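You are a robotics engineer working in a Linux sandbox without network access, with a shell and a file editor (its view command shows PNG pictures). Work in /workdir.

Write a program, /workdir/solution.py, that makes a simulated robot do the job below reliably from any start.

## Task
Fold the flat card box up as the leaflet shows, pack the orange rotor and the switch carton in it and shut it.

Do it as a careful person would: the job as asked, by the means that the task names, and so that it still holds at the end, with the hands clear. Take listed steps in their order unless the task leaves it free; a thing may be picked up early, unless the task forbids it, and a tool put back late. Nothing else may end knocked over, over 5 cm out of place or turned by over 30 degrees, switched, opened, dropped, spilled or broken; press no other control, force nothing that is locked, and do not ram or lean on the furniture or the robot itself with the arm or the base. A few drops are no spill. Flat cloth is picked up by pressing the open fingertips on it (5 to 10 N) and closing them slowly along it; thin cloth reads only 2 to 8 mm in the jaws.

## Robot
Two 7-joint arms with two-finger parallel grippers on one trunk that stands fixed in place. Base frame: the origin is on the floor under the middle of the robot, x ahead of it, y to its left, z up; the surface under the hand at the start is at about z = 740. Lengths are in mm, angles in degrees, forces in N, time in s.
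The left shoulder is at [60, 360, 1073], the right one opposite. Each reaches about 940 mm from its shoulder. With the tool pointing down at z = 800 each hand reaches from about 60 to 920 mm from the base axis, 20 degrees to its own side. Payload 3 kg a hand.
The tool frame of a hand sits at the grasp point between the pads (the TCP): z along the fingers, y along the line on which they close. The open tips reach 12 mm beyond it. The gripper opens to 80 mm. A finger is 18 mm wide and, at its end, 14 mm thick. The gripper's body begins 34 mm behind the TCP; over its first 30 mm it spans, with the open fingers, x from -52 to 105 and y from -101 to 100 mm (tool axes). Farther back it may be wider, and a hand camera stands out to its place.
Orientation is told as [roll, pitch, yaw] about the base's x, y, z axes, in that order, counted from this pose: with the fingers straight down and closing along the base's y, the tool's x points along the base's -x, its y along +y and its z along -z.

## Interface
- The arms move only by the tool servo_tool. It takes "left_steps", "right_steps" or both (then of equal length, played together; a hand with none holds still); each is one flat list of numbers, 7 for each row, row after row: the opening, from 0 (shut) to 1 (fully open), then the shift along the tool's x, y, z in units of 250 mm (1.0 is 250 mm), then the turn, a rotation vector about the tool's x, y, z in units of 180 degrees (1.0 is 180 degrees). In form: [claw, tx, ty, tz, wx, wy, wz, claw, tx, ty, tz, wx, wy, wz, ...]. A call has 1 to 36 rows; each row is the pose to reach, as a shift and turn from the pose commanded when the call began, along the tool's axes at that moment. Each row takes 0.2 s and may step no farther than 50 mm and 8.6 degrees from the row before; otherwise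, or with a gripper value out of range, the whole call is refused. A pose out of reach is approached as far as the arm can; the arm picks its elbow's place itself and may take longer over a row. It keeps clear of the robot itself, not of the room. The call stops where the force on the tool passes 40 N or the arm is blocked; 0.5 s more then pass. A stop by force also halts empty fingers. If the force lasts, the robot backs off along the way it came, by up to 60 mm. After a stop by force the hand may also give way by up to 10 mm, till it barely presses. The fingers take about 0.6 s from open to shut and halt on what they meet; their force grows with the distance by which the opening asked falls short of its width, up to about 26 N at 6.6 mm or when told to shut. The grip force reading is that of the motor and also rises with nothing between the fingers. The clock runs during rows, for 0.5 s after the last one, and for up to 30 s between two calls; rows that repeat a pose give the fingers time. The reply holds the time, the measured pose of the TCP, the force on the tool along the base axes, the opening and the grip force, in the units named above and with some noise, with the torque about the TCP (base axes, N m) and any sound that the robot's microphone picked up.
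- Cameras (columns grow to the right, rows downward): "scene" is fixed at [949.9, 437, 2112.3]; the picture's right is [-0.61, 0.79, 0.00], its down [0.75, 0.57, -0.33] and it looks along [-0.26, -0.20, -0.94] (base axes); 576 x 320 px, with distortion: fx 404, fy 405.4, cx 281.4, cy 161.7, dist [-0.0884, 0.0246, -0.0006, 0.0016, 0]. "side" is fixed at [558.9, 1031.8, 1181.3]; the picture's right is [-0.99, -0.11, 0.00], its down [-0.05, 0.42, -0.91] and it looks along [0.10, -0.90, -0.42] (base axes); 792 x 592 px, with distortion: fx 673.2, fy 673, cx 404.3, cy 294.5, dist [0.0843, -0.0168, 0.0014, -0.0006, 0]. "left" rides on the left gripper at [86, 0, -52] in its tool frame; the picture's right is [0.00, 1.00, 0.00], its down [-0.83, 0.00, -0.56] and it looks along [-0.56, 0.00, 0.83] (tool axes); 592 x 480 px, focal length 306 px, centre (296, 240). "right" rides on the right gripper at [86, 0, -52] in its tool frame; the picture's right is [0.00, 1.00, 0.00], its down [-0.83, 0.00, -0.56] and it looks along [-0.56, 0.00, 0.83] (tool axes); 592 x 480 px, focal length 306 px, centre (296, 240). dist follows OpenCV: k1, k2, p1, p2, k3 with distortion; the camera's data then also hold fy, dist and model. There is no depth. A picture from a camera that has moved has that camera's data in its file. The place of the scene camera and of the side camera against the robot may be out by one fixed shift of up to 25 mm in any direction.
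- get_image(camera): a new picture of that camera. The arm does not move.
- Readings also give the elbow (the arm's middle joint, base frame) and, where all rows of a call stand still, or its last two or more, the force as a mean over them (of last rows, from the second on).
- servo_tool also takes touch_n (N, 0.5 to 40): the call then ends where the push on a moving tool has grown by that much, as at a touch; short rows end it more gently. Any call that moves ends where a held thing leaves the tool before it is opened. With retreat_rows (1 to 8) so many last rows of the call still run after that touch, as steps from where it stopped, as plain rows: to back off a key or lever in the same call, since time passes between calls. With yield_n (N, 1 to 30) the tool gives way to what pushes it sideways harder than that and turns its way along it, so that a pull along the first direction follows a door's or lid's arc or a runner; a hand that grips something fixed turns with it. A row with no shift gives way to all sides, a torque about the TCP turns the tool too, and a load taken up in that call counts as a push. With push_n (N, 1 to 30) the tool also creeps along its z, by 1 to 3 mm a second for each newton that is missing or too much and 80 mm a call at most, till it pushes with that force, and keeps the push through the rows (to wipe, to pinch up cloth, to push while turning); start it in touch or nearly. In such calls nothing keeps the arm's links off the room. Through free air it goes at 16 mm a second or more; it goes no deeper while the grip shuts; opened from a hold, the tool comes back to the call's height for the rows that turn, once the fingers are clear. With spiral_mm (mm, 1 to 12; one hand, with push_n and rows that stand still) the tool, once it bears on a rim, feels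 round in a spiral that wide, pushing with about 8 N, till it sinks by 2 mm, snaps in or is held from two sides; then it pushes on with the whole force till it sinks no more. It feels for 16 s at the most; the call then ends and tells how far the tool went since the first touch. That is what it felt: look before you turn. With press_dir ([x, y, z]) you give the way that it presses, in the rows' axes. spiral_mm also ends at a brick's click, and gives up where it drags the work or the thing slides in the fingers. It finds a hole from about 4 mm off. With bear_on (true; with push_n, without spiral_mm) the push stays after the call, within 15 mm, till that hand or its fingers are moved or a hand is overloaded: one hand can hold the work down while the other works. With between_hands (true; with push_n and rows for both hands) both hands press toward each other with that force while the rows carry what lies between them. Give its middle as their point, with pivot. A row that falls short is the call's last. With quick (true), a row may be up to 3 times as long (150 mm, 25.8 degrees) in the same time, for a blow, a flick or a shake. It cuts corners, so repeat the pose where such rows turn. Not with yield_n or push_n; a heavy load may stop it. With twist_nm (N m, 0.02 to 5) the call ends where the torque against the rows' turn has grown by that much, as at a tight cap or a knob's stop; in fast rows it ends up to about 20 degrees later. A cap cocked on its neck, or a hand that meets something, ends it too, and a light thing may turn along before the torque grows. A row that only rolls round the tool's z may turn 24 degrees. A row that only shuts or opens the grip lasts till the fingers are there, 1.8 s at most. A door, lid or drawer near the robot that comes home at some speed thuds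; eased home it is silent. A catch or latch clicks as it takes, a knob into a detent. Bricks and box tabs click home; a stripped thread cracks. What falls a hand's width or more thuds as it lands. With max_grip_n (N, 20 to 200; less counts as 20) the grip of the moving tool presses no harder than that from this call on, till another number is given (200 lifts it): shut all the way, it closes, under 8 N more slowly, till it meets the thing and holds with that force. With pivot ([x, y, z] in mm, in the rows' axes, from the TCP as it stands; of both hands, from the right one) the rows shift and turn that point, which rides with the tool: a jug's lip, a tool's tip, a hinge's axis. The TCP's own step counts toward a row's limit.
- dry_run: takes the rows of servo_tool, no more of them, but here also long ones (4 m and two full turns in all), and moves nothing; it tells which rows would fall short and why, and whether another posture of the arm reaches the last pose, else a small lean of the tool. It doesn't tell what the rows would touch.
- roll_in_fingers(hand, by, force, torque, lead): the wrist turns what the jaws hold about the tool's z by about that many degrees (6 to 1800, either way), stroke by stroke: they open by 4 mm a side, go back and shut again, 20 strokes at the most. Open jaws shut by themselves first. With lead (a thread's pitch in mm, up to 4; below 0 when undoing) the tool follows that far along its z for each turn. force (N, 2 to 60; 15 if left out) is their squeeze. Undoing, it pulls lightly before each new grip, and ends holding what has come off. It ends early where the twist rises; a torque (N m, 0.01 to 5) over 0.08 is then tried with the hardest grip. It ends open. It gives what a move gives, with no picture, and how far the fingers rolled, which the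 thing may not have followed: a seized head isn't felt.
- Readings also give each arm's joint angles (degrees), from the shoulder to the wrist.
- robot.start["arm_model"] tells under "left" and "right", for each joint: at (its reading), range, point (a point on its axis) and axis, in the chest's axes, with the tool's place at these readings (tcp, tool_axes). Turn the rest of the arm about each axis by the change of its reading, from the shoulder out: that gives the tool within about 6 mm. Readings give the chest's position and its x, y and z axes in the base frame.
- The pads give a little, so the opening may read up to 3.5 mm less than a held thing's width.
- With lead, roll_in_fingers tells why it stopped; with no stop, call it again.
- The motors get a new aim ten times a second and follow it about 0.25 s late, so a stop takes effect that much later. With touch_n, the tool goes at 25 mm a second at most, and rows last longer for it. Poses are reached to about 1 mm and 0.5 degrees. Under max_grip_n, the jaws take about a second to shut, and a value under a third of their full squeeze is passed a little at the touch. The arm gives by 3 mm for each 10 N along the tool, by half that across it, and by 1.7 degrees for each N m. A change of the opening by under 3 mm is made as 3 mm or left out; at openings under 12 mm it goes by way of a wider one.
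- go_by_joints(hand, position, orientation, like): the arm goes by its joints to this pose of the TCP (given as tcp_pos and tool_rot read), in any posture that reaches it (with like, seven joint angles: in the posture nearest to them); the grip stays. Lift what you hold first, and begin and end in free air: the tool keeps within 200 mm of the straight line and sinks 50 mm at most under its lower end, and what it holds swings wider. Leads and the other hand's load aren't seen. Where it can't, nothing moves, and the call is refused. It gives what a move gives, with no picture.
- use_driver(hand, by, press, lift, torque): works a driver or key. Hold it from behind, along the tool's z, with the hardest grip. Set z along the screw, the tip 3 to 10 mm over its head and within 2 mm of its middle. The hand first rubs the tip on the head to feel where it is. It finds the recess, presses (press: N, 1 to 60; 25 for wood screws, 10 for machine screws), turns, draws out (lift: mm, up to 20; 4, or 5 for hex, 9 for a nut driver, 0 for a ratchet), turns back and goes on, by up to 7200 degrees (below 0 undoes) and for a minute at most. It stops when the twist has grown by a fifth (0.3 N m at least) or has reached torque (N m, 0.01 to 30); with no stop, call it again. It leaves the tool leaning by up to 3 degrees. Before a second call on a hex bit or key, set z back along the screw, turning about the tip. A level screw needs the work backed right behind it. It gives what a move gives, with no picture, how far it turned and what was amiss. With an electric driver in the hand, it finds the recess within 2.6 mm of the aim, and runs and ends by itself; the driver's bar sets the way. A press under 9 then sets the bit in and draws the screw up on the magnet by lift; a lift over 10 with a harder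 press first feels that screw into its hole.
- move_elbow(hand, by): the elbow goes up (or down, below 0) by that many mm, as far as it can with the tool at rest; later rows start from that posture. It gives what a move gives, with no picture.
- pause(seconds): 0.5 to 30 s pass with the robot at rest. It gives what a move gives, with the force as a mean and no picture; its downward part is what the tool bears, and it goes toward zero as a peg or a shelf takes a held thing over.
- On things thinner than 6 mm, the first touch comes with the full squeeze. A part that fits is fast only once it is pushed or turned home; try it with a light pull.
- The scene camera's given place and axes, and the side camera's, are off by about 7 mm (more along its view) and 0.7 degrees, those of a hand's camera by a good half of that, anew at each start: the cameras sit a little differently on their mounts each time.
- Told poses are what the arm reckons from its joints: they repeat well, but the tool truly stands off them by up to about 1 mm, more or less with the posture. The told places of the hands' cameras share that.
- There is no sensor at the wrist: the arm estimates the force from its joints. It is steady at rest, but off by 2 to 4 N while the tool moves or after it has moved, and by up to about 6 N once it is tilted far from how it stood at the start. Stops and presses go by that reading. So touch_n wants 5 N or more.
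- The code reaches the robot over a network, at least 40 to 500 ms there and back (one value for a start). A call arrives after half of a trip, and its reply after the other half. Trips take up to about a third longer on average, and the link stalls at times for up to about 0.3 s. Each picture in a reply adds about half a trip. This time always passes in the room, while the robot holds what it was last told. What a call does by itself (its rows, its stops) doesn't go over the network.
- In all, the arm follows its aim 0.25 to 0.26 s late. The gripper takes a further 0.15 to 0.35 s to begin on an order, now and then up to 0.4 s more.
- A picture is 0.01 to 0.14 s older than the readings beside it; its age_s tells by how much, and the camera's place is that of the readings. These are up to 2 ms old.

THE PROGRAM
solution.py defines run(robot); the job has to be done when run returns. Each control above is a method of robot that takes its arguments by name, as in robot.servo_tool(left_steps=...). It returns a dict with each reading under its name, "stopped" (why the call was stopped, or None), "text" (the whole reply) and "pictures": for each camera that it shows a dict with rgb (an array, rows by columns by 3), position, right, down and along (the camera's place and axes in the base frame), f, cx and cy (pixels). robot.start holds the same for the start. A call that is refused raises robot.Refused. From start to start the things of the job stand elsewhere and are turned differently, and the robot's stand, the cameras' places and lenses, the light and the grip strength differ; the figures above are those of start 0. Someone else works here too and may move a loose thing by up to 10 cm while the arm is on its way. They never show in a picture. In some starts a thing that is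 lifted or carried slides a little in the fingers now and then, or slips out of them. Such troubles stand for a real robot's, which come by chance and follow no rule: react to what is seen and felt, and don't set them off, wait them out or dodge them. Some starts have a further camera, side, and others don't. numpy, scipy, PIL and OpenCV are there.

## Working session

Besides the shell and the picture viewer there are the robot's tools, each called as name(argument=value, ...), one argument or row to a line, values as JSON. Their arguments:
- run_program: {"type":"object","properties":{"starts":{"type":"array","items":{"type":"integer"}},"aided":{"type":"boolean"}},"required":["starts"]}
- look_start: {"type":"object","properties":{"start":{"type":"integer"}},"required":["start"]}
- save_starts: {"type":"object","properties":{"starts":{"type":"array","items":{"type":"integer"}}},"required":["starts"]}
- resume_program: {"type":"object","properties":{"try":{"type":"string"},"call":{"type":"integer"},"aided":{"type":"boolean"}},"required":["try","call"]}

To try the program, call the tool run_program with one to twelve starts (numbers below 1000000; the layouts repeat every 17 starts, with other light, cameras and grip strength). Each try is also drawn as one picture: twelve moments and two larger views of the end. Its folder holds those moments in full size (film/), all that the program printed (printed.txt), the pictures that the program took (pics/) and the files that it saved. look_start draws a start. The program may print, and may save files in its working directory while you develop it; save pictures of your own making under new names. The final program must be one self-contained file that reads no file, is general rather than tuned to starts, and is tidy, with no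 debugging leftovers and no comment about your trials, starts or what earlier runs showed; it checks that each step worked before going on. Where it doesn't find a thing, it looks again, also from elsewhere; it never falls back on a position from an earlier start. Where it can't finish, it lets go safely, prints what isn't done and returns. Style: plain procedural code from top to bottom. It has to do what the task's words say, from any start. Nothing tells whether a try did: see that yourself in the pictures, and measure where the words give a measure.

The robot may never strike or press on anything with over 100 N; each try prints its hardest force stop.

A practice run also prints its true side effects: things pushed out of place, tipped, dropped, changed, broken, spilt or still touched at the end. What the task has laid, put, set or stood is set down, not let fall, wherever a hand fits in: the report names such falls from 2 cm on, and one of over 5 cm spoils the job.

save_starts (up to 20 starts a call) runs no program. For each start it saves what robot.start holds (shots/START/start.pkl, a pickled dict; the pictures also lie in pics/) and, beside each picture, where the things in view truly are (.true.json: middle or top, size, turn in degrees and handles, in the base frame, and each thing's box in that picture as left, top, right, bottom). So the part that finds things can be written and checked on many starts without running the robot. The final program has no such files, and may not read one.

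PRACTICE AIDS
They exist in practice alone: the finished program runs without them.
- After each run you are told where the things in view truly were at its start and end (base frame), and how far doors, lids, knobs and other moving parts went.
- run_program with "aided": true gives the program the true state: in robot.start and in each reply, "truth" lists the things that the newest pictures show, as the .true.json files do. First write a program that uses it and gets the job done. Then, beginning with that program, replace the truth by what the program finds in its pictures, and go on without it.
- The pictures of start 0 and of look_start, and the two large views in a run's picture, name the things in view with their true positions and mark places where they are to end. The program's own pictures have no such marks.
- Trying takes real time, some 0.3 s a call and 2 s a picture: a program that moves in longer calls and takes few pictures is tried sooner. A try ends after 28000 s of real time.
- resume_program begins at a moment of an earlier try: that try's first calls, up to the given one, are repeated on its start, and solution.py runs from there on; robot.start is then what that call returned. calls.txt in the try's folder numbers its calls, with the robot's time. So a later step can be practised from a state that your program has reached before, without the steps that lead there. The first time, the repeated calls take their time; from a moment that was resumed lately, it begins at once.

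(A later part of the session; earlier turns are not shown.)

```bash
cd /workdir; cat src/b_model.py src/b_vision.py src/z_dev.py
```

```text
# ---------------------------------------------------------------- the shape of the box

def mirrored(half):
    return half + [(-u, v) for u, v in half[::-1]]


def side_name(sign):
    return 'far ' if sign > 0 else 'near '


def list_panels():
    """Each panel's parent, the way it points from its crease, and its outline in the flat blank, begun on that crease."""
    panels = {
        'floor': (None, V, mirrored([(91.5, -86.5), (91.5, 86.5)])),
        'front wall': ('floor', -V, mirrored([(92.5, -86.5), (92.5, -139.6)])),
        'wall top': ('front wall', -V, mirrored([(89, -139.6), (89, -146.5)])),
        'inner wall': ('wall top', -V, mirrored([(89, -146.5), (86, -198), (69, -198), (67, -200.5), (35, -200.5), (33, -198)])),
        'back wall': ('floor', V, mirrored([(92.5, 86.5), (92.5, 139.5)])),
        'lid': ('back wall', V, mirrored([(88, 139.5), (88, 302.4)])),
        'flap': ('lid', V, mirrored([(82.5, 302.4), (71, 347.4)]))}
    ear = [(94, 83), (143, 83), (143, 123), (133, 143.2), (94, 143.2)]
    wing = [(87, 146), (97, 147), (107, 154.5), (117, 166.5), (125, 181.5), (132, 196), (132, 278.5), (87, 296.5)]
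    for sign in (1, -1):
        side = side_name(sign) + 'side'
        panels[side] = ('floor', sign * U, [(sign * u, v) for u, v in ((91.5, -83), (145, -83), (145, 83), (91.5, 83))])
        panels[side_name(sign) + 'front ear'] = (side, -V, [(sign * u, -v) for u, v in ear])
        panels[side_name(sign) + 'back ear'] = (side, V, [(sign * u, v) for u, v in ear])
        panels[side_name(sign) + 'wing'] = ('lid', sign * U, [(sign * u, v) for u, v in wing])
    return panels


PANELS = list_panels()
NAMES = list(PANELS)
SIDES = ['near side', 'far side']
EARS = [name for name in NAMES if name.endswith(' ear')]
FRONT = ['front wall', 'wall top', 'inner wall']
LID = ['back wall', 'lid', 'flap']
OUTLINES = [np.array([(u, v, 0) for u, v in outline], float) for _, _, outline in PANELS.values()]


def draw_blank():
    """Map of the flat blank, in mm from (-200, -250), that holds each panel's number and -1 elsewhere."""
    blank = np.full((650, 400), -1, np.int16)
    for number, outline in enumerate(OUTLINES):
        cv2.fillPoly(blank, [np.int32(np.round(outline[:, :2] + (200, 250)))], number)
    return blank


BLANK = draw_blank()


def panel_at(points):
    cells = np.clip(np.round(points[..., :2] + (200, 250)), 0, (399, 649)).astype(int)
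    return BLANK[cells[..., 1], cells[..., 0]]


def list_marks():
    """Points along the panels' free edges and creases: place, direction, panel, and whether it is on a crease."""
    marks = []
    for number, outline in enumerate(OUTLINES[1:], 1):
        outward = PANELS[NAMES[number]][1]
        for start, end in zip(outline, np.roll(outline, -1, 0)):
            length = np.linalg.norm(end - start)
            way = (end - start) / length
            for point in start + np.outer(np.arange(length % 6 / 2 + 3, length - 2, 6), way):
                creased = abs((point - outline[0]) @ outward) < 0.1
                if creased or set(panel_at(point + np.outer([-3, 3], np.cross(way, Z)))) <= {number, -1}:
                    marks.append((point, way, number, creased))
    return [np.array(column) for column in zip(*marks)]


MARKS, MARK_WAYS, MARK_PANELS, MARK_CREASES = list_marks()

# The model is one vector: the box's x, y and yaw, its creases' angles, and how each hand's camera sits on its mount.
POSE = [0, 1, 2]
HINGE = {name: number + 2 for number, name in enumerate(NAMES) if number}
MOUNT = {'left': list(range(17, 23)), 'right': list(range(23, 29))}


def angle(name):
    return S['model'][HINGE[name]]


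def panel_frames(model):
    """Rotations and shifts that take each panel's middle plane from the flat blank to the base frame."""
    rots, shifts = [turn(Z, model[2])], [np.array([model[0], model[1], TABLE + 1.5])]
    for number, (parent, outward, _) in enumerate(list(PANELS.values())[1:], 1):
        above, bend, crease = NAMES.index(parent), turn((outward[1], -outward[0], 0), model[number + 2]), OUTLINES[number][0]
        rots.append(rots[above] @ bend)
        shifts.append(shifts[above] + rots[above] @ (crease - bend @ crease))
    return np.array(rots), np.array(shifts)


def box_faces(model):
    return [outline @ rot.T + shift for outline, rot, shift in zip(OUTLINES, *panel_frames(model))]


# ---------------------------------------------------------------- pictures

def make_view(picture, hand):
    """A hand camera's picture as maps of its colours, balanced on the blue of the table."""
    def tones(blur):
        red, green, blue = cv2.split(np.log(cv2.GaussianBlur(picture['rgb'].astype(np.float32), (0, 0), blur) + 6))
        return green, red - blue, green - (red + blue) / 2

    light, warm, green = tones(1.4)
    bluish = (warm < -0.03) & (light > 3.5) & (np.abs(green) < 0.12)
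    if bluish.mean() > 0.01:
        table = bluish & (warm < np.percentile(warm[bluish], 30) + 0.12)
        warm, green = warm - np.median(warm[table]) - 0.4, green - np.median(green[table])
    centre = np.array([picture['cx'], picture['cy']]) - 0.5
    rows, columns = np.indices(light.shape)
    clear = (rows - centre[1] < 0.26 * picture['f']) | (np.abs(columns - centre[0]) < 0.31 * picture['f'])    # of the fingers
    red = warm / 2 - green
    shade = np.maximum(np.log(200) - light - red, 0)    # card looks redder in the shade
    rotor = np.clip(np.minimum(red - 0.2 * shade - 0.31, green + 0.15) / 0.05, -1, 1)
    carton = np.clip(np.minimum((green - 0.2) / 0.05, (0.2 - warm) / 0.1), -1, 1)
    carton = cv2.morphologyEx(carton, cv2.MORPH_CLOSE, np.ones((9, 9), np.uint8))
    card = np.clip(np.minimum(warm / 0.15, (green - 0.014) / 0.018), -1, 1) * (warm < 1.3) * (carton < 0)
    sharp_light, sharp_warm, _ = tones(0.8)
    return {'hand': hand, 'position': np.array(picture['position'], float), 'f': picture['f'], 'centre': centre,
            'axes': np.array([picture['right'], picture['down'], picture['along']], float), 'clear': np.float32(clear),
            'card': card * clear, 'rotor': rotor * clear, 'carton': carton * clear, 'table': np.float32((warm < -0.15) & clear),
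            'tones': np.dstack([sharp_light, sharp_warm])}


def camera(view, model):
    """The camera's place and axes, corrected for how it sits on its mount."""
    mount = model[MOUNT[view['hand']]]
    return view['position'] + mount[:3] @ view['axes'], turn(mount[3:], 1) @ view['axes']


def project(view, model, points):
    position, axes = camera(view, model)
    local = (points - position) @ axes.T
    return view['centre'] + view['f'] * local[..., :2] / np.maximum(local[..., 2:], 15)


def unproject(view, pixel, height):
    """The point at this height over the table that a pixel shows."""
    position, axes = camera(view, S['model'])
    way = np.append((pixel - view['centre']) / view['f'], 1) @ axes
    return position + way * (TABLE + height - position[2]) / way[2]


def sample(image, pixels):
    return cv2.remap(image, pixels.astype(np.float32), None, cv2.INTER_LINEAR)


def overlap(view, colour, model, faces):
    """Pixels of this colour that the faces cover, less the other pixels that they cover."""
    mask = np.zeros(view['clear'].shape, np.uint8)
    for face in faces:
        cv2.fillPoly(mask, [np.int32(project(view, model, face) * 16)], 1, shift=4)
    return cv2.mean(view[colour], mask)[0] * cv2.countNonZero(mask)


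def mark_points(frames, lifts):
    rots, shifts = frames[0][MARK_PANELS], frames[1][MARK_PANELS]
    return np.einsum('nij,nj->ni', rots, MARKS + np.outer(lifts, Z)) + shifts


def marks_in_view(view, model, frames):
    """The marks that show in a view: which, how far off the card's middle, their pixels, normals and spacing."""
    rots, shifts = frames
    eyes = np.einsum('kji,kj->ki', rots, camera(view, model)[0] - shifts)
    lifts = (1.5 * np.sign(eyes[:, 2]) * np.interp(np.abs(rots[:, 2, 2]), [0.5, 0.9], [0, 1]))[MARK_PANELS]
    points = mark_points(frames, lifts)
    sight = (points[None] - shifts[:, None]) @ rots - eyes[:, None]
    part = -eyes[:, None, 2] / np.where(sight[..., 2] == 0, 1e-9, sight[..., 2])
    crossed = panel_at(eyes[:, None] + np.clip(part, 0, 1)[..., None] * sight) == np.arange(len(NAMES))[:, None]
    hidden = (crossed & (part > 0) & (part < 0.985) & (MARK_PANELS != np.arange(len(NAMES))[:, None])).any(0)
    pixels = project(view, model, points)
    ways = project(view, model, points + np.einsum('nij,nj->ni', rots[MARK_PANELS], MARK_WAYS)) - pixels
    spacing = np.linalg.norm(ways, axis=1) + 1e-9
    inside = sample(view['clear'], pixels[None])[0] > 0.5
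    inside &= np.all(np.abs(pixels - view['centre']) < view['centre'] - 8, axis=1)
    shown = inside & ~hidden & (points[:, 2] > TABLE - 5) & (~MARK_CREASES | (np.abs(model[MARK_PANELS + 2]) > 45))
    return shown, lifts, pixels[shown], (ways[:, ::-1] * (1, -1) / spacing[:, None])[shown], 6 * spacing[shown]


def contrast(view, pixels, normals, offsets):
    """How sharply the picture changes across each mark, at these distances from it."""
    line = pixels[:, None] + normals[:, None] * offsets[:, None]
    change = 0
    for aside in (-2, 0, 2):
        moved = line + aside * normals[:, None, ::-1] * (1, -1)
        change += sample(view['tones'], moved + normals[:, None]) - sample(view['tones'], moved - normals[:, None])
    return np.linalg.norm(change, axis=2) / 3


def likeness(views, model):
    """How well the model's outline and edges agree with the views."""
    frames, faces, total = panel_frames(model), box_faces(model), 0
    for view in views:
        total += overlap(view, 'card', model, faces)
        shown, _, pixels, normals, spacing = marks_in_view(view, model, frames)
        if shown.any():
            strength = contrast(view, pixels, normals, np.array([-1.5, 0, 1.5])) @ [0.3, 0.4, 0.3]
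            total += 8 * spacing @ (np.minimum(strength / 0.25, 1) - 0.4)
    return total


def climb(score, start, units, steps):
    """Raise a score by changing one number at a time, in ever smaller steps; units maps index to step size."""
    best, top = start.copy(), score(start)
    for step in steps:
        improved = True
        while improved:
            improved = False
            for (index, unit), sign in itertools.product(units.items(), (1, -1)):
                trial = best.copy()
                trial[index] += sign * step * unit
                value = score(trial)
                if value > top + 1:
                    best, top, improved = trial, value, True
    return best


def settle(views, start, spreads, reaches):
    """Fit the model's edges to the pictures' by least squares; spreads maps index to how far it may be off."""
    model, free, stiffness = start.copy(), list(spreads), 2 / np.array(list(spreads.values()))
    for reach in reaches:
        nudged = [model + 0.1 * np.eye(len(model))[index] for index in free]
        frames, nudged_frames = panel_frames(model), [panel_frames(other) for other in nudged]
        slopes, gaps = [np.diag(stiffness)], [stiffness * (start - model)[free]]
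        for view in views:
            shown, lifts, pixels, normals, _ = marks_in_view(view, model, frames)
            if not shown.any():
                continue
            offsets = np.arange(-reach, reach + 0.1, 0.5)
            strength = contrast(view, pixels, normals, offsets)
            weights = strength ** 4 * np.exp(-(offsets / reach) ** 2) + 1e-12
            gap = weights @ offsets / weights.sum(1)
            trust = np.minimum(strength.max(1) / 0.3, 1) ** 2 / np.hypot(1, 3 * gap / reach)
            moves = [project(view, other, mark_points(moved, lifts)[shown]) - pixels for other, moved in zip(nudged, nudged_frames)]
            slopes.append(trust[:, None] * np.einsum('kni,ni->nk', moves, normals) / 0.1)
            gaps.append(trust * gap)
        model[free] += np.linalg.lstsq(np.vstack(slopes), np.concatenate(gaps), rcond=None)[0]
    return model


def box_overlap(views, model, colour='card'):
    faces = box_faces(model)
    return sum(overlap(view, colour, model, faces) for view in views)


def box_shows(views, model):
    """Whether the model's outline is in view and is mostly filled with card."""
    return box_overlap(views, model) > 0.45 * max(box_overlap(views, model, 'clear'), 12000)


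def fit_outline(views, start, steps):
    return climb(lambda model: box_overlap(views, model), start, {0: 1, 1: 1, 2: 0.3}, steps)


def search_box(views, start):
    """Find the box, folded as far as it is, anywhere on the table."""
    seeds = [np.r_[seed, start[3:]] for seed in itertools.product(range(450, 851, 80), range(-200, 441, 80), range(-180, 180, 30))]
    seeds.sort(key=lambda model: -box_overlap(views, model))
    return max((fit_outline(views, seed, (32, 16, 8, 4, 2)) for seed in seeds[:12]), key=lambda model: box_overlap(views, model))


def fit_box(views, start, chains=(), loose=()):
    """Find the box again: the creases of each chain may have turned by any angle, the loose ones by a little."""
    def score(model):
        return likeness(views, model)

    def polish(model):
        return settle(views, model, {0: 5, 1: 5, 2: 2, **dict.fromkeys(free, 3)}, (3, 3, 3, 3))

    free = [HINGE[name] for name in (*itertools.chain(*chains), *loose)]
    model = start.copy()
    for _ in range(2):
        for chain in chains:
            grid = {1: range(-92, 125, 4), 2: range(0, 100, 9), 3: range(0, 100, 18)}[len(chain)]
            trials = [model] + [model.copy() for _ in range(len(grid) ** len(chain))]
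            for trial, angles in zip(trials[1:], itertools.product(grid, repeat=len(chain))):
                trial[[HINGE[name] for name in chain]] = angles
            model = max(trials, key=score)
        before = model
        model = fit_outline(views, model, (32, 16, 8, 4, 2))
        model = climb(score, model, {0: 1, 1: 1, 2: 0.3, **dict.fromkeys(free, 2)}, (4, 2, 1))
        if np.linalg.norm((model - before)[POSE] * (1, 1, 3)) < 3:
            break
    model = polish(model)
    if model[HINGE['back wall']] < 10:
        return model
    # A raised lid's angle is easily traded against the box's place, so try places on either side.
    free += [HINGE[name] for name in LID]
    slide = np.r_[turn(Z, model[2])[:2, 1], np.zeros(len(model) - 2)]
    return max((polish(climb(score, model + by * slide, dict.fromkeys(free, 2), (2, 1, 0.5))) for by in (-12, -6, 0, 6)), key=score)


def fit_mounts(views, start):
    """Find how the cameras sit on their mounts from views of the flat blank, taken with the hands turned two ways."""
    spreads = {0: 20, 1: 20, 2: 5}
    for hand in HANDS:
        spreads.update(zip(MOUNT[hand], (3, 3, 8, 0.4, 0.4, 0.5)))
    return settle(views, fit_outline(views, start, (16, 8, 4, 2)), spreads, (14, 14, 10, 10, 7, 5, 4, 3, 3, 3, 3))


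def item_faces(name, spot):
    """Flat faces that make up an item lying at (x, y, yaw); the jaws close across its yaw."""
    if name == 'carton':
< truncated lines 307-312 >
        faces = [np.c_[14 * c, 14 * s, 0 * c + z] for z in (0, 6, 12, 19)] + [blade @ turn(Z, a).T for a in (45, 135, 225, 315)]
    return [face @ turn(Z, spot[2]).T + (spot[0], spot[1], TABLE) for face in faces]


def spot_item(name, views):
    """The (x, y, yaw) of an item that shows whole in one of the views, or None."""
    model, found = S['model'], []
    for view in views:
        def score(spot):
            return overlap(view, name, model, item_faces(name, spot))

        _, _, stats, centres = cv2.connectedComponentsWithStats(np.uint8(view[name] > 0))
        for blob in 1 + np.argsort(-stats[1:, cv2.CC_STAT_AREA])[:3]:
            x, y, _ = unproject(view, centres[blob], 10)
            if stats[blob, cv2.CC_STAT_AREA] < 100 or not (300 < x < 1050 and abs(y) < 700):
                continue
            seed = max((np.array([x, y, yaw]) for yaw in range(0, 180, 15)), key=score)
            spot = climb(score, seed, {0: 1, 1: 1, 2: 2}, (8, 4, 2, 1, 0.5))
            faces = item_faces(name, spot)
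            area = max(overlap(view, 'clear', model, faces), stats[blob, cv2.CC_STAT_AREA])
            in_view = sample(view['clear'], project(view, model, np.vstack(faces))[None]).mean()
            if score(spot) > 0.35 * area and in_view > 0.7:
                found.append((score(spot), spot))
    return max(found, key=lambda entry: entry[0])[1] if found else None


def map_table(views):
    """Note where the table's near edge is, and how far each place on it is from an edge or an obstacle."""
    x, y = np.meshgrid(np.arange(200, 1100, 4), np.arange(-600, 700, 4), indexing='ij')
    points = np.dstack([x, y, 0 * x + TABLE])
    table = np.uint8(sum(sample(view['table'], project(view, S['model'], points)) for view in views) > 0.5)
    table = cv2.morphologyEx(table, cv2.MORPH_OPEN, np.ones((3, 3), np.uint8))
    _, parts, stats, _ = cv2.connectedComponentsWithStats(table)
    table = np.uint8((parts > 0) & (stats[parts, cv2.CC_STAT_AREA] > 1500))
    for face in box_faces(S['model']) + [face for name, spot in S['items'].items() for face in item_faces(name, spot)]:
        cv2.fillPoly(table, [np.int32((face[:, 1::-1] - (-600, 200)) / 4)], 1)
    table = cv2.morphologyEx(table, cv2.MORPH_CLOSE, np.ones((9, 9), np.uint8))
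    S['edge'] = 200 + 4 * np.median(table[:, 130:240].argmax(0))
    S['margins'] = 4 * cv2.distanceTransform(table, cv2.DIST_L2, 5)


def table_margin(spot):
    return S['margins'][int(spot[0] - 200) // 4, int(spot[1] + 600) // 4]

# ---------------------------------------------------------------- looking

def take_view(hand):
    picture = note(S['robot'].get_image(camera=hand))['pictures'][hand]
    dev_record(hand)  #dev
    return make_view(picture, hand)


def adopt(model):
    S['model'] = model
    set_box(*model[POSE])


def overviews():
    """Yield both hands' views of the table from high up, from one place after another."""
    for x, left, right in ((500, 260, -120), (600, 170, -260), (440, 380, -20)):
        go(**{hand: raised(hand, 290) for hand in HANDS})
        go(**{hand: place([x, y, TABLE + 310], turn(V, 10) @ DOWN, width=80) for hand, y in zip(HANDS, (left, right))}, hold=1)
        yield [take_view(hand) for hand in HANDS]


def leave_overview():
    x, y, _ = S['box']
    go(left=place([x - 40, max(y, 60) + 200, TABLE + 240], across('left')), right=place([520, -110, TABLE + 240], across('right')))


def find_box():
    """Search the whole table for the box; returns the views that show it."""
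    for views in overviews():
        model = search_box(views, S['model'])
        if box_shows(views, model):
            adopt(model)
            return views
    raise GiveUp('finding the box')


def search_item(name):
    """Search the whole table for an item."""
    for views in overviews():
        spot = spot_item(name, views)
        if spot is not None:
            return spot
    raise GiveUp('finding the ' + name)


def find_item(name):
    """Find an item again with the right hand, which hovers where it last was."""
    spot = spot_item(name, [take_view('right')])
    if spot is None:
        move('right', within_reach(raised('right', 230)), hold=1)
        spot = spot_item(name, [take_view('right')])
    if spot is None:
        spot = search_item(name)
        leave_overview()
        go_home()
    S['items'][name] = spot


def survey():
    """Find the blank, both items and the table's edges."""
    views = find_box()
    for name in ('rotor', 'carton'):
        spot = spot_item(name, views)
        S['items'][name] = search_item(name) if spot is None else spot
    map_table(views)
    stage('survey')  #dev
    leave_overview()


def look(chains=(), loose=()):
    """Bring the hands home and measure the box again; see fit_box for the arguments."""
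    for _ in range(4):
        try:
            go_home()
        except Trouble as trouble:
            print('lifting the hands: %s' % trouble)
            log('TROUBLE home', str(trouble)[:90])  #dev
            continue
        expected = np.r_[S['box'], S['model'][3:]]
        S['views'] = [take_view(hand) for hand in HANDS]
        model = fit_box(S['views'], expected, chains, loose)
        if not box_shows(S['views'], model):
            find_box()
            leave_overview()
            continue
        adopt(model)
        for name in ITEMS:
            spot = spot_item(name, S['views'])
            if spot is not None:
                S['items'][name] = spot
        if np.all(np.abs(model - expected)[POSE] < (35, 35, 10)):
            return
    raise GiveUp('finding the box')


def calibrate():
    """Measure the hands' cameras against the flat blank; the folding wants it known to about a millimetre."""
    for _ in range(3):
        look()
        before = S['model']
        go(left=pose([-55, 255, 200], DOWN), right=within_reach(pose([-55, -125, 200], DOWN)), hold=1)
        views = [take_view(hand) for hand in HANDS] + S['views']
        adopt(fit_mounts(views, before))
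        if box_overlap(views, S['model']) > 0.8 * box_overlap(views, S['model'], 'clear'):
            stage('calib')  #dev
            return go_home()
        adopt(before)
    raise GiveUp('measuring the blank')

import pickle, json
np.set_printoptions(precision=1, suppress=True, linewidth=200)
DEV = dict(T={}, calls=0, shown={}, rec=[])
TN = {'near side': 'left side', 'far side': 'right side', 'near front ear': 'left front ear', 'far front ear': 'right front ear', 'near back ear': 'left back ear', 'far back ear': 'right back ear', 'front wall': 'front wall', 'wall top': 'wall top', 'inner wall': 'inner wall', 'back wall': 'back wall', 'lid': 'lid', 'flap': 'lid flap', 'near wing': 'left lid wing', 'far wing': 'right lid wing'}
SH = dict(zip(TN, 'Ns Fs NF FF NB FB fw wt iw bw lid flap Nw Fw'.split()))
LAY = {(639,216):(468,-255),(599,76):(357,-310),(634,163):(457,-250),(665,265):(514,-196),(605,74):(386,-270),(746,295):(510,-289),(696,204):(482,-290),(670,100):(500,-320),(570,187):(360,-250),(655,-17):(503,-345),(644,115):(332,-300),(568,65):(350,-310),(652,215):(460,-235),(587,126):(421,-255),(569,142):(360,-290),(539,113):(421,-260),(535,155):(414,-245)}
AM = {'left': {'at': [22.4, -3.34, 4.91, 120.94, 0.4, 62.33, 27.03], 'point': [[60.0, 360.0, 0.0], [60.0, 360.0, 0.0], [43.0, 367.0, 315.5], [116.2, 329.2, 320.3], [452.7, 156.1, 215.4], [452.7, 156.1, 215.4], [531.1, 115.8, 108.5]], 'axis': [[0.0, 0.0, -1.0], [0.3811, 0.9245, 0.0], [0.0539, -0.0222, -0.9983], [0.4587, 0.8886, 0.005], [-0.7885, 0.4044, 0.4635], [0.4558, 0.8901, -0.0012], [-0.0004, 0.0015, 1.0]], 'tcp': [531.1, 115.6, 8.5], 'tool_axes': [[-1.0, 0.0016, -0.0004], [0.0016, 1.0, -0.0015], [0.0004, -0.0015, -1.0]]}, 'right': {'at': [2.9, -10.7, 4.22, 139.84, 1.01, 50.85, 6.4], 'point': [[60.0, -360.0, 0.0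], [60.0, -360.0, 0.0], [1.4, -363.0, 310.5], [81.8, -352.8, 325.8], [429.3, -312.3, 147.2], [429.3, -312.3, 147.2], [516.7, -302.4, 40.2]], 'axis': [[0.0, 0.0, 1.0], [-0.0507, 0.9987, 0.0], [-0.1855, -0.0094, 0.9826], [-0.1228, 0.9923, -0.0137], [0.7705, 0.0866, -0.6315], [-0.1117, 0.9937, 0.0], [-0.0001, 0.0, -1.0]], 'tcp': [516.7, -302.4, -59.8], 'tool_axes': [[-1.0, -0.0002, 0.0001], [-0.0002, 1.0, 0.0], [-0.0001, 0.0, -1.0]]}}
def fk(h, q):
    m = AM[h]; Rr = np.eye(3); t = np.zeros(3); P = []; A = []
    for p, a, d in zip(m['point'], m['axis'], np.array(q) - m['at']):
        p = np.array(p); a = np.array(a); P.append(Rr @ p + t); A.append(Rr @ a)
        Q = Rotation.from_rotvec(a * np.radians(d)).as_matrix(); t = t + Rr @ (p - Q @ p); Rr = Rr @ Q
    o = np.array([0, 0, 1073.0])
    return np.array(P) + o, np.array(A), Rr @ np.array(m['tcp']) + t + o, Rr @ np.array(m['tool_axes']).T
def caps(h, q):
    P, A, p, R = fk(h, q); w = P[5]; b = A[5] * (1 if h == 'right' else -1); f = A[4] * np.sign(A[4] @ (w - P[3])); x, y, z = R.T
    return {'upper': (P[1], P[2], 65), 'elbow': (P[3] - 55 * A[3], P[3] + 55 * A[3], 58), 'fore': (w - 310 * f, w - 210 * f, 58), 'thin': (w - 200 * f + 70 * b, w + 80 * b, 32),
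            'head': (w, w + 75 * b, 50), 'l6': (w, p - 207 * z, 48), 'l7': (p - 130 * z, p - 250 * z, 45), 'body': (p - 65 * z - 72 * y, p - 65 * z + 72 * y, 32),
            'block': (p - 50 * z - 38 * x, p - 110 * z - 38 * x, 16), 'cam': (p - 56 * z + 88 * x, p - 100 * z + 40 * x, 18)}
def gap(ql, qr):
    a = caps('left', ql); b = caps('right', qr); s = np.linspace(0, 1, 14)[:, None]; best = []
    for i, (p0, p1, r) in a.items():
        for j, (q0, q1, t) in b.items():
            best.append((np.linalg.norm((p0 + s * (p1 - p0))[:, None] - (q0 + s * (q1 - q0))[None], axis=2).min() - r - t, i, j))
    return min(best)
def swivel(h, q=None):
    P, A, p, R = fk(h, q); ax = P[5] - P[1]; ax /= np.linalg.norm(ax); e = P[3] - P[1]; e -= ax * (e @ ax)
    up = np.array([0, 0, 1.]) - ax * ax[2]; up /= np.linalg.norm(up); out = np.cross(up, ax) * (1 if h == 'left' else -1)
    return np.degrees(np.arctan2(e @ out, e @ up))
def log(*a, file='log.txt'):
    with open(file, 'a') as f: print(*a, file=f)
def detail(*a): log(*a, file='detail.txt')
def dev_note(r):
    DEV['calls'] += 1
    for t in r.get('truth') or []: DEV['T'][t['name'].replace('flat card box ', '')] = t
    DEV['seen'] = [t['name'].replace('flat card box ', '') for t in r.get('truth') or []]
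    S.setdefault('fresh', set()).update(DEV['seen'])
    extra = [l for l in r['text'].split('\n') if l and not l.startswith(('left_', 'right_', 'chest', 'clock', 'left joints', 'right joints', 'stops so far', 'picture', 'camera'))]
    extra = ' | '.join(extra).replace('(the readings are from after the stop); the commanded pose is now the measured one', '').replace('; the commanded pose is now the measured one', '')
    if extra and 'left_tcp_pos' in r and not r.get('pictures'): detail('   >>', extra[:170])
    if 'leant' in extra or 'thud' in extra or 'crack' in extra: log('   >>', extra[:120])
def dev_start(robot):
    global RESUME
    RESUME, STATE = RESUMES[min(RESUMES, key=lambda c: abs(c - robot.start['clock']))] if robot.start['clock'] > 1 else (0, None)
    dev_note(robot.start); DEV['calls'] = RESUME
    if RESUME:
        S.update(STATE); adopt(S['model']); S['margins'] = np.full((225, 325), 99.); S['views'] = [take_view(h) for h in HANDS]
        if S['clicks'] and angle('front wall') > 82 and angle('wall top') + angle('inner wall') > 155:
            S['model'][[HINGE[n] for n in NAMES[1:] if 'side' in n or 'ear' in n.split() or n in ('front wall', 'wall top', 'inner wall')]] = 89.5
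def true_box():
    T = DEV['T']; b = T['flat card box']; yaw = b['yaw']; c = np.array(b['centre'], float)
    ref = {'left side': (-91.5, 0), 'right side': (91.5, 0), 'front wall': (0, -86.5), 'back wall': (0, 86.5)}
    if abs(T.get('back wall', {'now': 9})['now']) < 1.5:
        ref['lid'] = (0, 139.5)
        if abs(T.get('lid', {'now': 9})['now']) < 1.5: ref['lid flap'] = (0, 302.4)
    ks = [k for k in ref if k in S['fresh']]
    if len(ks) >= 3:
        A = np.array([(0, 0)] + [ref[k] for k in ks], float); Q = np.array([c[:2]] + [T[k]['pivot'][:2] for k in ks], float); a = A - A.mean(0); q = Q - Q.mean(0)
        y = np.degrees(np.arctan2((a[:, 0] * q[:, 1] - a[:, 1] * q[:, 0]).sum(), (a * q).sum())); yaw = np.clip(y, yaw - .5, yaw + .5)
        c = Q.mean(0) - turn(Z, yaw)[:2, :2] @ A.mean(0)
    return np.array([c[0], c[1], yaw])
def dev_record(c):
    T = DEV['T']
    if c == 'left': S['fresh'] = set(DEV['seen'])
    if 'flat card box' in T:
        log(json.dumps(dict(call=DEV['calls'], cam=c, box=list(true_box()), angles={k: T[v]['now'] for k, v in TN.items() if v in T}, seen=DEV['seen'], items={n: T[n] for n in ('orange rotor', 'switch carton') if n in T}, hands={h: [measured(h)[0].tolist(), measured(h)[1].tolist(), opening(h)] for h in HANDS})), file='truth.jsonl')
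    else: log(json.dumps(dict(call=DEV['calls'], cam=c, model=list(S['model']))), file='truth.jsonl')
def dev_angles(every=False):
    T = DEV['T']; out = []
    for k, v in TN.items():
        if v in T and (abs(T[v]['now'] - DEV['shown'].get((every, k), 0)) > 0.9): DEV['shown'][every, k] = T[v]['now']; out.append('%s=%.0f' % (SH[k], T[v]['now']))
    return ' '.join(out)
def st(tag):
    r = S['reply']; s = '%s #%d t=%.0f ' % (tag, DEV['calls'], r['clock'])
    for h in HANDS:
        p, R = measured(h); q = in_box(p + R[:, 2] * 12)
        if q[2] < 150 or 'lift' in tag: s += '%s %.0f %.0f %.1f F %.0f %.0f %.0f%s ' % (h[0].upper(), *q, *(S['axes'].T @ r[h + '_wrist_force']), ' w%.0f' % opening(h) if opening(h) > 1 else '')
    g = gap(r['left_joint angles'], r['right_joint angles'])
    s += 'sw%.0f/%.0f ' % tuple(swivel(h, r[h + '_joint angles']) for h in HANDS) + ('gap%.0f %s-%s ' % g if g[0] < 22 else '')
    if 'flat card box' in DEV['T']:
        b = DEV['T']['flat card box']; s += '| %.0f %.0f y%.0f%s ' % (*in_box(b['centre'])[:2], b['yaw'], ' t%.0f' % b['tilt'] if b['tilt'] else '') + dev_angles()
    detail(s.replace('-0 ', '0 '))
def stage(what):
    s = '%s #%d t=%.0f box %.0f %.0f %.1f ' % (''.join(w[:5] for w in what.replace('the ', '').split()), DEV['calls'], S['reply']['clock'], *S['box'])
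    T = DEV['T']
    if 'flat card box' in T: s += 'e %.1f %.1f %.1f ' % tuple(S['box'] - true_box())
    for k, v in TN.items():
        tr = T[v]['now'] if v in T else None
        if abs(angle(k) - DEV['shown'].get(('v', k), 0)) > 3.5 or tr is not None and abs(tr - DEV['shown'].get(('t', k), 0)) > 3.5:
            DEV['shown']['v', k] = angle(k); DEV['shown']['t', k] = tr or 0; s += '%s=%.0f%s ' % (SH[k], angle(k), '' if tr is None else '/%.0f' % tr)
    if any(w in what for w in ('aside', 'nearer', 'survey')): s += ' '.join('%s %.0f %.0f %.0f' % (k, *v) for k, v in S['items'].items())
    if 'survey' in what: s += ' edge %.0f' % S['edge']
    log(s); detail('==', s)
    with np.printoptions(precision=4): log(DEV['calls'], repr({k: S[k] for k in ('model', 'items', 'edge', 'work', 'clicks') if k in S}).replace('\n', ''), file='states.txt')
```

```bash
cd /workdir; grep -n "" runs/105_start83/detail.txt | awk -F'#' '{print}' | sed -n 1,400p | grep -E "#(1[5-9][0-9]|2[0-9][0-9]) " | cut -c1-230
```

```text
47:hold #155 t=254 L 0 5 4.3 F -6 3 21 w40 R 0 -218 110.3 F 1 0 1 sw7/1 
48: table 0.6 sag -0.7 #159 t=261 L 0 5 4.3 F -5 3 20 w40 R 1 -217 1.2 F 3 -4 6 sw7/1 
49: creep d0 z-0.9 #160 t=262 L 0 5 4.3 F -5 3 20 w40 R 0 -211 1.0 F 1 -3 3 sw7/1 
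50: creep d-2 z-0.9 #161 t=264 L 0 5 4.3 F -5 3 20 w40 R 0 -211 1.1 F -1 -7 4 sw7/1 
51: creep d-4 z-0.9 #162 t=265 L 0 5 4.3 F -4 4 20 w40 R 1 -210 1.2 F -1 -11 5 sw7/1 
53:c55 #165 t=270 L 1 7 4.1 F 1 0 19 w40 R 1 -184 45.5 F 0 1 -2 sw7/1 
54:rest #167 t=273 L 1 7 4.1 F 1 0 20 w40 R 1 -223 20.4 F 1 2 -1 sw7/2 
55:home out 4 #169 t=278 sw1/6 
56:== turniupfrontstrip #171 t=278 box 496 172 2.1 
57:hold #177 t=290 L -1 9 4.4 F -4 5 21 w40 R 1 -218 110.8 F 2 2 0 sw7/1 
58: table 0.6 sag -0.7 #181 t=297 L -1 9 4.4 F -3 4 20 w40 R 1 -216 1.1 F 0 -2 4 sw7/1 
59: creep d0 z-0.9 #182 t=299 L -1 9 4.4 F -3 4 20 w40 R 1 -211 1.1 F 0 -3 2 sw7/1 
60: creep d-2 z-0.9 #183 t=300 L -1 9 4.4 F -3 5 20 w40 R 1 -211 1.1 F -1 -8 4 sw7/1 
61: creep d-4 z-0.9 #184 t=302 L -1 9 4.4 F -2 6 20 w40 R 1 -211 1.2 F -2 -11 5 sw7/1 
62:c55 #185 t=305 L -1 10 4.1 F -2 8 21 w40 R 1 -187 46.8 F 2 -6 2 sw7/1 
63:rest #187 t=308 L -1 10 4.1 F -2 6 21 w40 R 1 -223 20.8 F -1 2 0 sw7/2 
64:home out 5 #189 t=314 sw1/6 
65:== turniupfrontstrip #191 t=314 box 496 174 2.1 wt=19 
66:hold #197 t=325 L -1 8 4.2 F -6 0 19 w40 R 1 -218 110.7 F 0 0 -1 sw7/1 
67:l0 #199 t=329 L 0 8 4.2 F -5 1 19 w40 R 1 -204 6.0 F 1 -4 0 sw7/14 
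68:l70 #200 t=334 L 0 8 4.1 F -6 4 19 w40 R 1 -95 90.1 F 3 -1 4 sw7/10 gap15 head-body 
69:home out 5 #203 t=342 sw1/11 
70:== creasfrontwall #205 t=342 box 497 174 2.0 fw=35 
71:ears held #218 t=365 L 0 88 42.4 F -2 1 20 w48 R 1 -214 130.7 F 0 2 0 sw2/4 
72:l0 #220 t=369 L 0 89 42.1 F -2 3 19 w48 R 1 -202 40.4 F 2 1 0 w42 sw2/14 
73:l85 #221 t=375 L 1 89 42.0 F -1 3 19 w48 R 1 -96 76.9 F 1 0 2 w42 sw2/12 
74:psi25 #223 t=378 L 1 88 41.8 F 1 3 20 w48 R 2 -78 61.6 F 0 -2 3 w42 sw2/20 
75:eased #225 t=382 L 0 88 41.7 F 2 5 14 w48 R 2 -67 43.0 F 1 0 4 w42 sw2/6 
76:B z30 w38 #226 t=383 L 0 87 41.6 F 3 5 14 w48 R 2 -68 35.4 F 3 0 8 w39 sw2/4 
77:B z24 w30 #227 t=385 L 1 87 41.5 F 2 4 13 w48 R 3 -72 28.0 F 0 -1 7 w31 sw2/3 
79:B z15 w27 #230 t=388 L 1 85 41.9 F 1 2 15 w50 R 0 -74 15.2 F 3 4 3 w27 sw2/3 
80:B z14 w22 #233 t=394 L 1 145 95.9 F 2 2 -1 w52 R 1 -77 13.6 F 1 3 2 w24 sw0/3 
81:B z14 w17 #234 t=396 L 1 145 96.1 F 2 3 -1 w52 R 0 -79 13.9 F -1 0 5 w22 sw0/3 
82:B z13 w13 #235 t=397 L 1 145 96.1 F 2 3 -1 w52 R 0 -81 14.1 F 1 4 7 w18 sw0/3 
83:z15 w13.0 #236 t=399 L 1 145 96.0 F 2 3 -1 w52 R 0 -82 14.3 F 1 2 3 w17 sw0/3 
84:z15 w7.5 #237 t=400 L 1 145 96.1 F 2 3 0 w52 R 0 -83 13.8 F 0 0 -2 w9 sw0/3 
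86:z4 w7.5 #238 t=403 L 0 145 96.3 F 2 3 -1 w52 R 1 -82 11.1 F -5 -6 17 w9 sw0/3 
87:z9 w9.4 #239 t=405 L 0 145 96.1 F 2 3 -1 w52 R 1 -82 11.1 F -1 0 7 w10 sw0/3 
88:z15 w16.0 #240 t=407 L 1 145 96.0 F 2 3 -1 w52 R 0 -82 13.0 F 1 2 0 w16 sw0/3 
89:z-1 w16.0 #241 t=410 L 0 145 96.4 F 2 3 0 w52 R 1 -80 10.1 F -7 -3 25 w16 sw0/3 
90:home out 2 #245 t=419 sw0/7 
91:== foldiandlockifrontwall #247 t=419 box 498 176 2.2 Ns=88 Fs=89 fw=89 wt=70 iw=53 
92:hold #251 t=429 L 0 7 10.4 F -1 4 22 w40 R 0 -219 108.9 F 1 3 0 sw7/2 
93:l0 #253 t=433 L 0 7 10.4 F 0 4 22 w40 R 0 -202 4.6 F -1 1 2 sw7/14 
94:l70 #254 t=439 L 0 7 10.4 F -1 4 21 w40 R -1 -96 87.5 F 0 1 1 sw7/10 gap13 l7-body 
95:home out 0 #257 t=447 sw0/11 
96:== creasfrontwall #259 t=447 box 498 176 2.2 wt=97 iw=90 
98:trouble #262 t=454 L 1 6 11.0 F 1 1 0 w40 R 0 -219 108.8 F 1 1 0 sw7/5 
99:home out 2 #265 t=461 sw0/9 
100:== creasfrontwall #267 t=461 box 498 176 2.2 
101:hold #271 t=469 L -1 7 10.5 F 1 2 22 w40 R 0 -218 110.1 F 2 1 0 sw7/3 
102:l0 #273 t=473 L -1 7 10.5 F 1 2 21 w40 R 0 -201 5.4 F 0 1 0 sw7/15 
103:l70 #274 t=479 L -1 7 10.5 F 1 3 22 w40 R 0 -95 88.9 F 1 2 1 sw7/12 gap14 l7-body 
104:home out 1 #277 t=487 sw0/14 
105:== creasfrontwall #279 t=487 box 498 176 2.2 
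```

```bash
cd /workdir; sed -n '52p;78p;85p;97p' runs/105_start83/detail.txt; ls runs/105_start83/pics | tail -24; cat dev/fitchk.py; cat dev/ed.py; grep -E "^(205|247|259) " runs/105_start83/states.txt | cut -c1-700
```

```text
   >> stopped in row 12 (left hand): the force on the tool passed its limit at 40 N 
   >> stopped in row 4 (right hand): the held thing left the tool
   >> heard: click, click
   >> stopped in row 4 (left hand): the force on the tool passed its limit at 40 N 
225_left.json
225_left.png
226_right.json
226_right.png
240_left.json
240_left.png
241_right.json
241_right.png
286_left.json
286_left.png
287_right.json
287_right.png
299_left.json
299_left.png
300_right.json
300_right.png
308_left.json
308_left.png
309_right.json
309_right.png
321_left.json
321_left.png
322_right.json
322_right.png
import sys; sys.path.insert(0,'/workdir/dev')
from vis import *
from numpy import array
def states(t): return {int(l.split(' ',1)[0]):eval(l.split(' ',1)[1]) for l in open('/workdir/runs/%s/states.txt'%t)}
def pairs(t):
    R=records(t); return {b['call']:(a,b) for a,b in zip(R,R[1:]) if a['cam']=='left' and b['cam']=='right' and b['call']==a['call']+1}
if __name__=='__main__':
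    t=sys.argv[1]; ST=states(t); P=pairs(t); ims=[]
    for c in map(int,sys.argv[2:]):
        a,b=P[c]; V=[view(a),view(b)]; m=ST[c]['model']; tm=truth_model(b,m)
        print(c,'est',m[:3],[round(m[HINGE[k]]) for k in LID] if 'LID' in G else '', 'true',tm[:3],[round(tm[HINGE[k]]) for k in LID])
        for dy in range(-4,10,2):
            x=tm.copy(); x[1]+=dy; print(dy,[round(likeness([v],x)) for v in V],[round(box_overlap([v],x)) for v in V],end=' | ')
        print('\nest',[round(likeness([v],m)) for v in V])
        ims.append(np.hstack([draw(v,mm,1)[:, 90:500] for mm in (m,tm) for v in V]))
    cv2.imwrite('/workdir/dev/m.png',np.vstack(ims))
import re
def sub(path, old, new):
    s=open(path).read(); assert s.count(old)==1,(path,old,s.count(old)); open(path,'w').write(s.replace(old,new))
def func(path, name, new):
    s=open(path).read(); m=re.search(r'^def %s\(.*?(?=^def |^# ---|\Z)'%name, s, re.S|re.M); assert m,name
    open(path,'w').write(s[:m.start()]+(new.strip('\n')+'\n\n\n' if new else '')+s[m.end():])
A='/workdir/src/a_core.py'; M='/workdir/src/b_model.py'; B='/workdir/src/b_vision.py'; C='/workdir/src/c_steps.py'; D='/workdir/src/d_items.py'; ZD='/workdir/src/z_dev.py'
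205 {'model': array([496.7532, 174.1364,   2.035 ,  35.2953,  17.6283,  -0.1559,   0.    ,   0.    ,   0.    ,  73.484 ,  88.051 ,  91.6801,   0.    ,  73.7284,  85.7929,  88.4484,   0.    ,   4.3096,   1.4873,         2.9857,  -0.3585,  -0.1108,   0.5908,  -0.7819,   0.1724,   9.8542,  -0.1289,  -0.3425,   0.3789]), 'items': {'rotor': array([ 677.8256, -131.685 ,  181.    ]), 'carton': array([ 476.8731, -196.4815,   68.    ])}, 'edge': np.float64(376.0), 'work': (np.float64(488.0), np.float64(156.93333333333334)), 'clicks': 0}
247 {'model': array([497.947 , 175.7787,   2.2332,  89.1769,  69.5488,  52.9882,   0.    ,   0.    ,   0.    ,  88.9239,  87.1426,  90.4955,   0.    ,  87.5906,  84.6242,  87.9514,   0.    ,   4.3096,   1.4873,         2.9857,  -0.3585,  -0.1108,   0.5908,  -0.7819,   0.1724,   9.8542,  -0.1289,  -0.3425,   0.3789]), 'items': {'rotor': array([ 678.5126, -131.9706,  183.    ]), 'carton': array([ 476.8731, -196.4815,   68.    ])}, 'edge': np.float64(376.0), 'work': (np.float64(488.0), np.float64(156.93333333333334)), 'clicks': 2}
259 {'model': array([497.8172, 175.6368,   2.2429,  88.0817,  97.0815,  89.5032,   0.    ,   0.    ,   0.    ,  88.9239,  87.1426,  90.4955,   0.    ,  87.5906,  84.6242,  87.9514,   0.    ,   4.3096,   1.4873,         2.9857,  -0.3585,  -0.1108,   0.5908,  -0.7819,   0.1724,   9.8542,  -0.1289,  -0.3425,   0.3789]), 'items': {'rotor': array([ 678.431 , -135.1268,  181.    ]), 'carton': array([ 476.8731, -196.4815,   68.    ])}, 'edge': np.float64(376.0), 'work': (np.float64(488.0), np.float64(156.93333333333334)), 'clicks': 2}
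```

```bash
cd /workdir; cat runs/105_start79/log.txt | cut -c1-150; grep -n "front" runs/105_start79/detail.txt | cut -c1-150
```

```text
surve #4 t=3 box 568 62 -2.4 rotor 640 -209 46 carton 502 -230 159 edge 354
bringblankintoreach #18 t=30 box 475 180 -1.5 
bringblankintoreach #30 t=48 box 467 165 -0.4 
calib #37 t=55 box 470 164 -0.0 
liftifarside #58 t=90 box 469 164 0.3 Fs=29 
liftinearside #76 t=119 box 471 165 0.9 Ns=29 
creassides #86 t=140 box 472 165 1.4 Ns=75 Fs=75 
foldifarfrontear #104 t=173 box 471 165 1.5 FF=86 
foldinearfrontear #121 t=204 box 471 165 1.6 NF=85 
foldifarbackear #139 t=236 box 470 166 2.0 FB=89 
foldinearbackear #157 t=268 box 472 167 1.4 NB=92 
JOLT stopped in row 11 (left hand): the force on the tool passed its limit at 59 N (t
turniupfrontstrip #178 t=303 box 473 174 1.3 wt=-7 iw=9 
turniupfrontstrip #197 t=337 box 473 177 1.1 wt=-1 iw=17 
creasfrontwall #210 t=366 box 473 177 1.1 fw=35 
JOLT stopped in row 5 (right hand): the held thing left the tool; the commanded pose 
TROUBLE folding and locking the front wall stopped in row 9 (right hand): the force on the tool passed its limit at 40 N
foldiandlockifrontwall #250 t=442 box 473 178 1.3 Ns=86 Fs=88 fw=89 wt=64 iw=111 
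creasfrontwall #262 t=471 box 473 178 1.3 
creasfrontwall #275 t=499 box 474 177 1.4 iw=103 
creasfrontwall #287 t=526 box 474 178 1.3 fw=49 wt=20 iw=89 
foldiandlockifrontwall #328 t=602 box 475 180 1.6 fw=87 wt=83 iw=107 
liftiflap #356 t=651 box 476 180 1.6 NF=90 wt=90 iw=90 flap=32 
raisibackwall #373 t=689 box 476 181 1.5 bw=30 
foldifarwing #406 t=752 box 476 180 2.0 Fw=91 
foldinearwing #441 t=817 box 475 178 1.4 Nw=89 
foldiflap #464 t=858 box 475 180 1.5 bw=26 flap=59 
packirotor #481 t=890 box 476 178 1.5 
inside rotor 39 33 90 [0. 0.]
packicarto #500 t=925 box 475 178 1.5 
inside carton -39 -23 92 [0. 0.]
shuttlid #534 t=998 box 475 181 2.1 bw=95 lid=85 flap=65 
35:== foldifarfrontear #104 t=173 box 471 165 1.5 FF=86 
40:== foldinearfrontear #121 t=204 box 471 165 1.6 NF=85 
60:== turniupfrontstrip #178 t=303 box 473 174 1.3 wt=-7 iw=9 
69:== turniupfrontstrip #197 t=337 box 473 177 1.1 wt=-1 iw=17 
74:== creasfrontwall #210 t=366 box 473 177 1.1 fw=35 
94:== foldiandlockifrontwall #250 t=442 box 473 178 1.3 Ns=86 Fs=88 fw=89 wt=64 iw=111 
99:== creasfrontwall #262 t=471 box 473 178 1.3 
105:== creasfrontwall #275 t=499 box 474 177 1.4 iw=103 
110:== creasfrontwall #287 t=526 box 474 178 1.3 fw=49 wt=20 iw=89 
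130:== foldiandlockifrontwall #328 t=602 box 475 180 1.6 fw=87 wt=83 iw=107 
```

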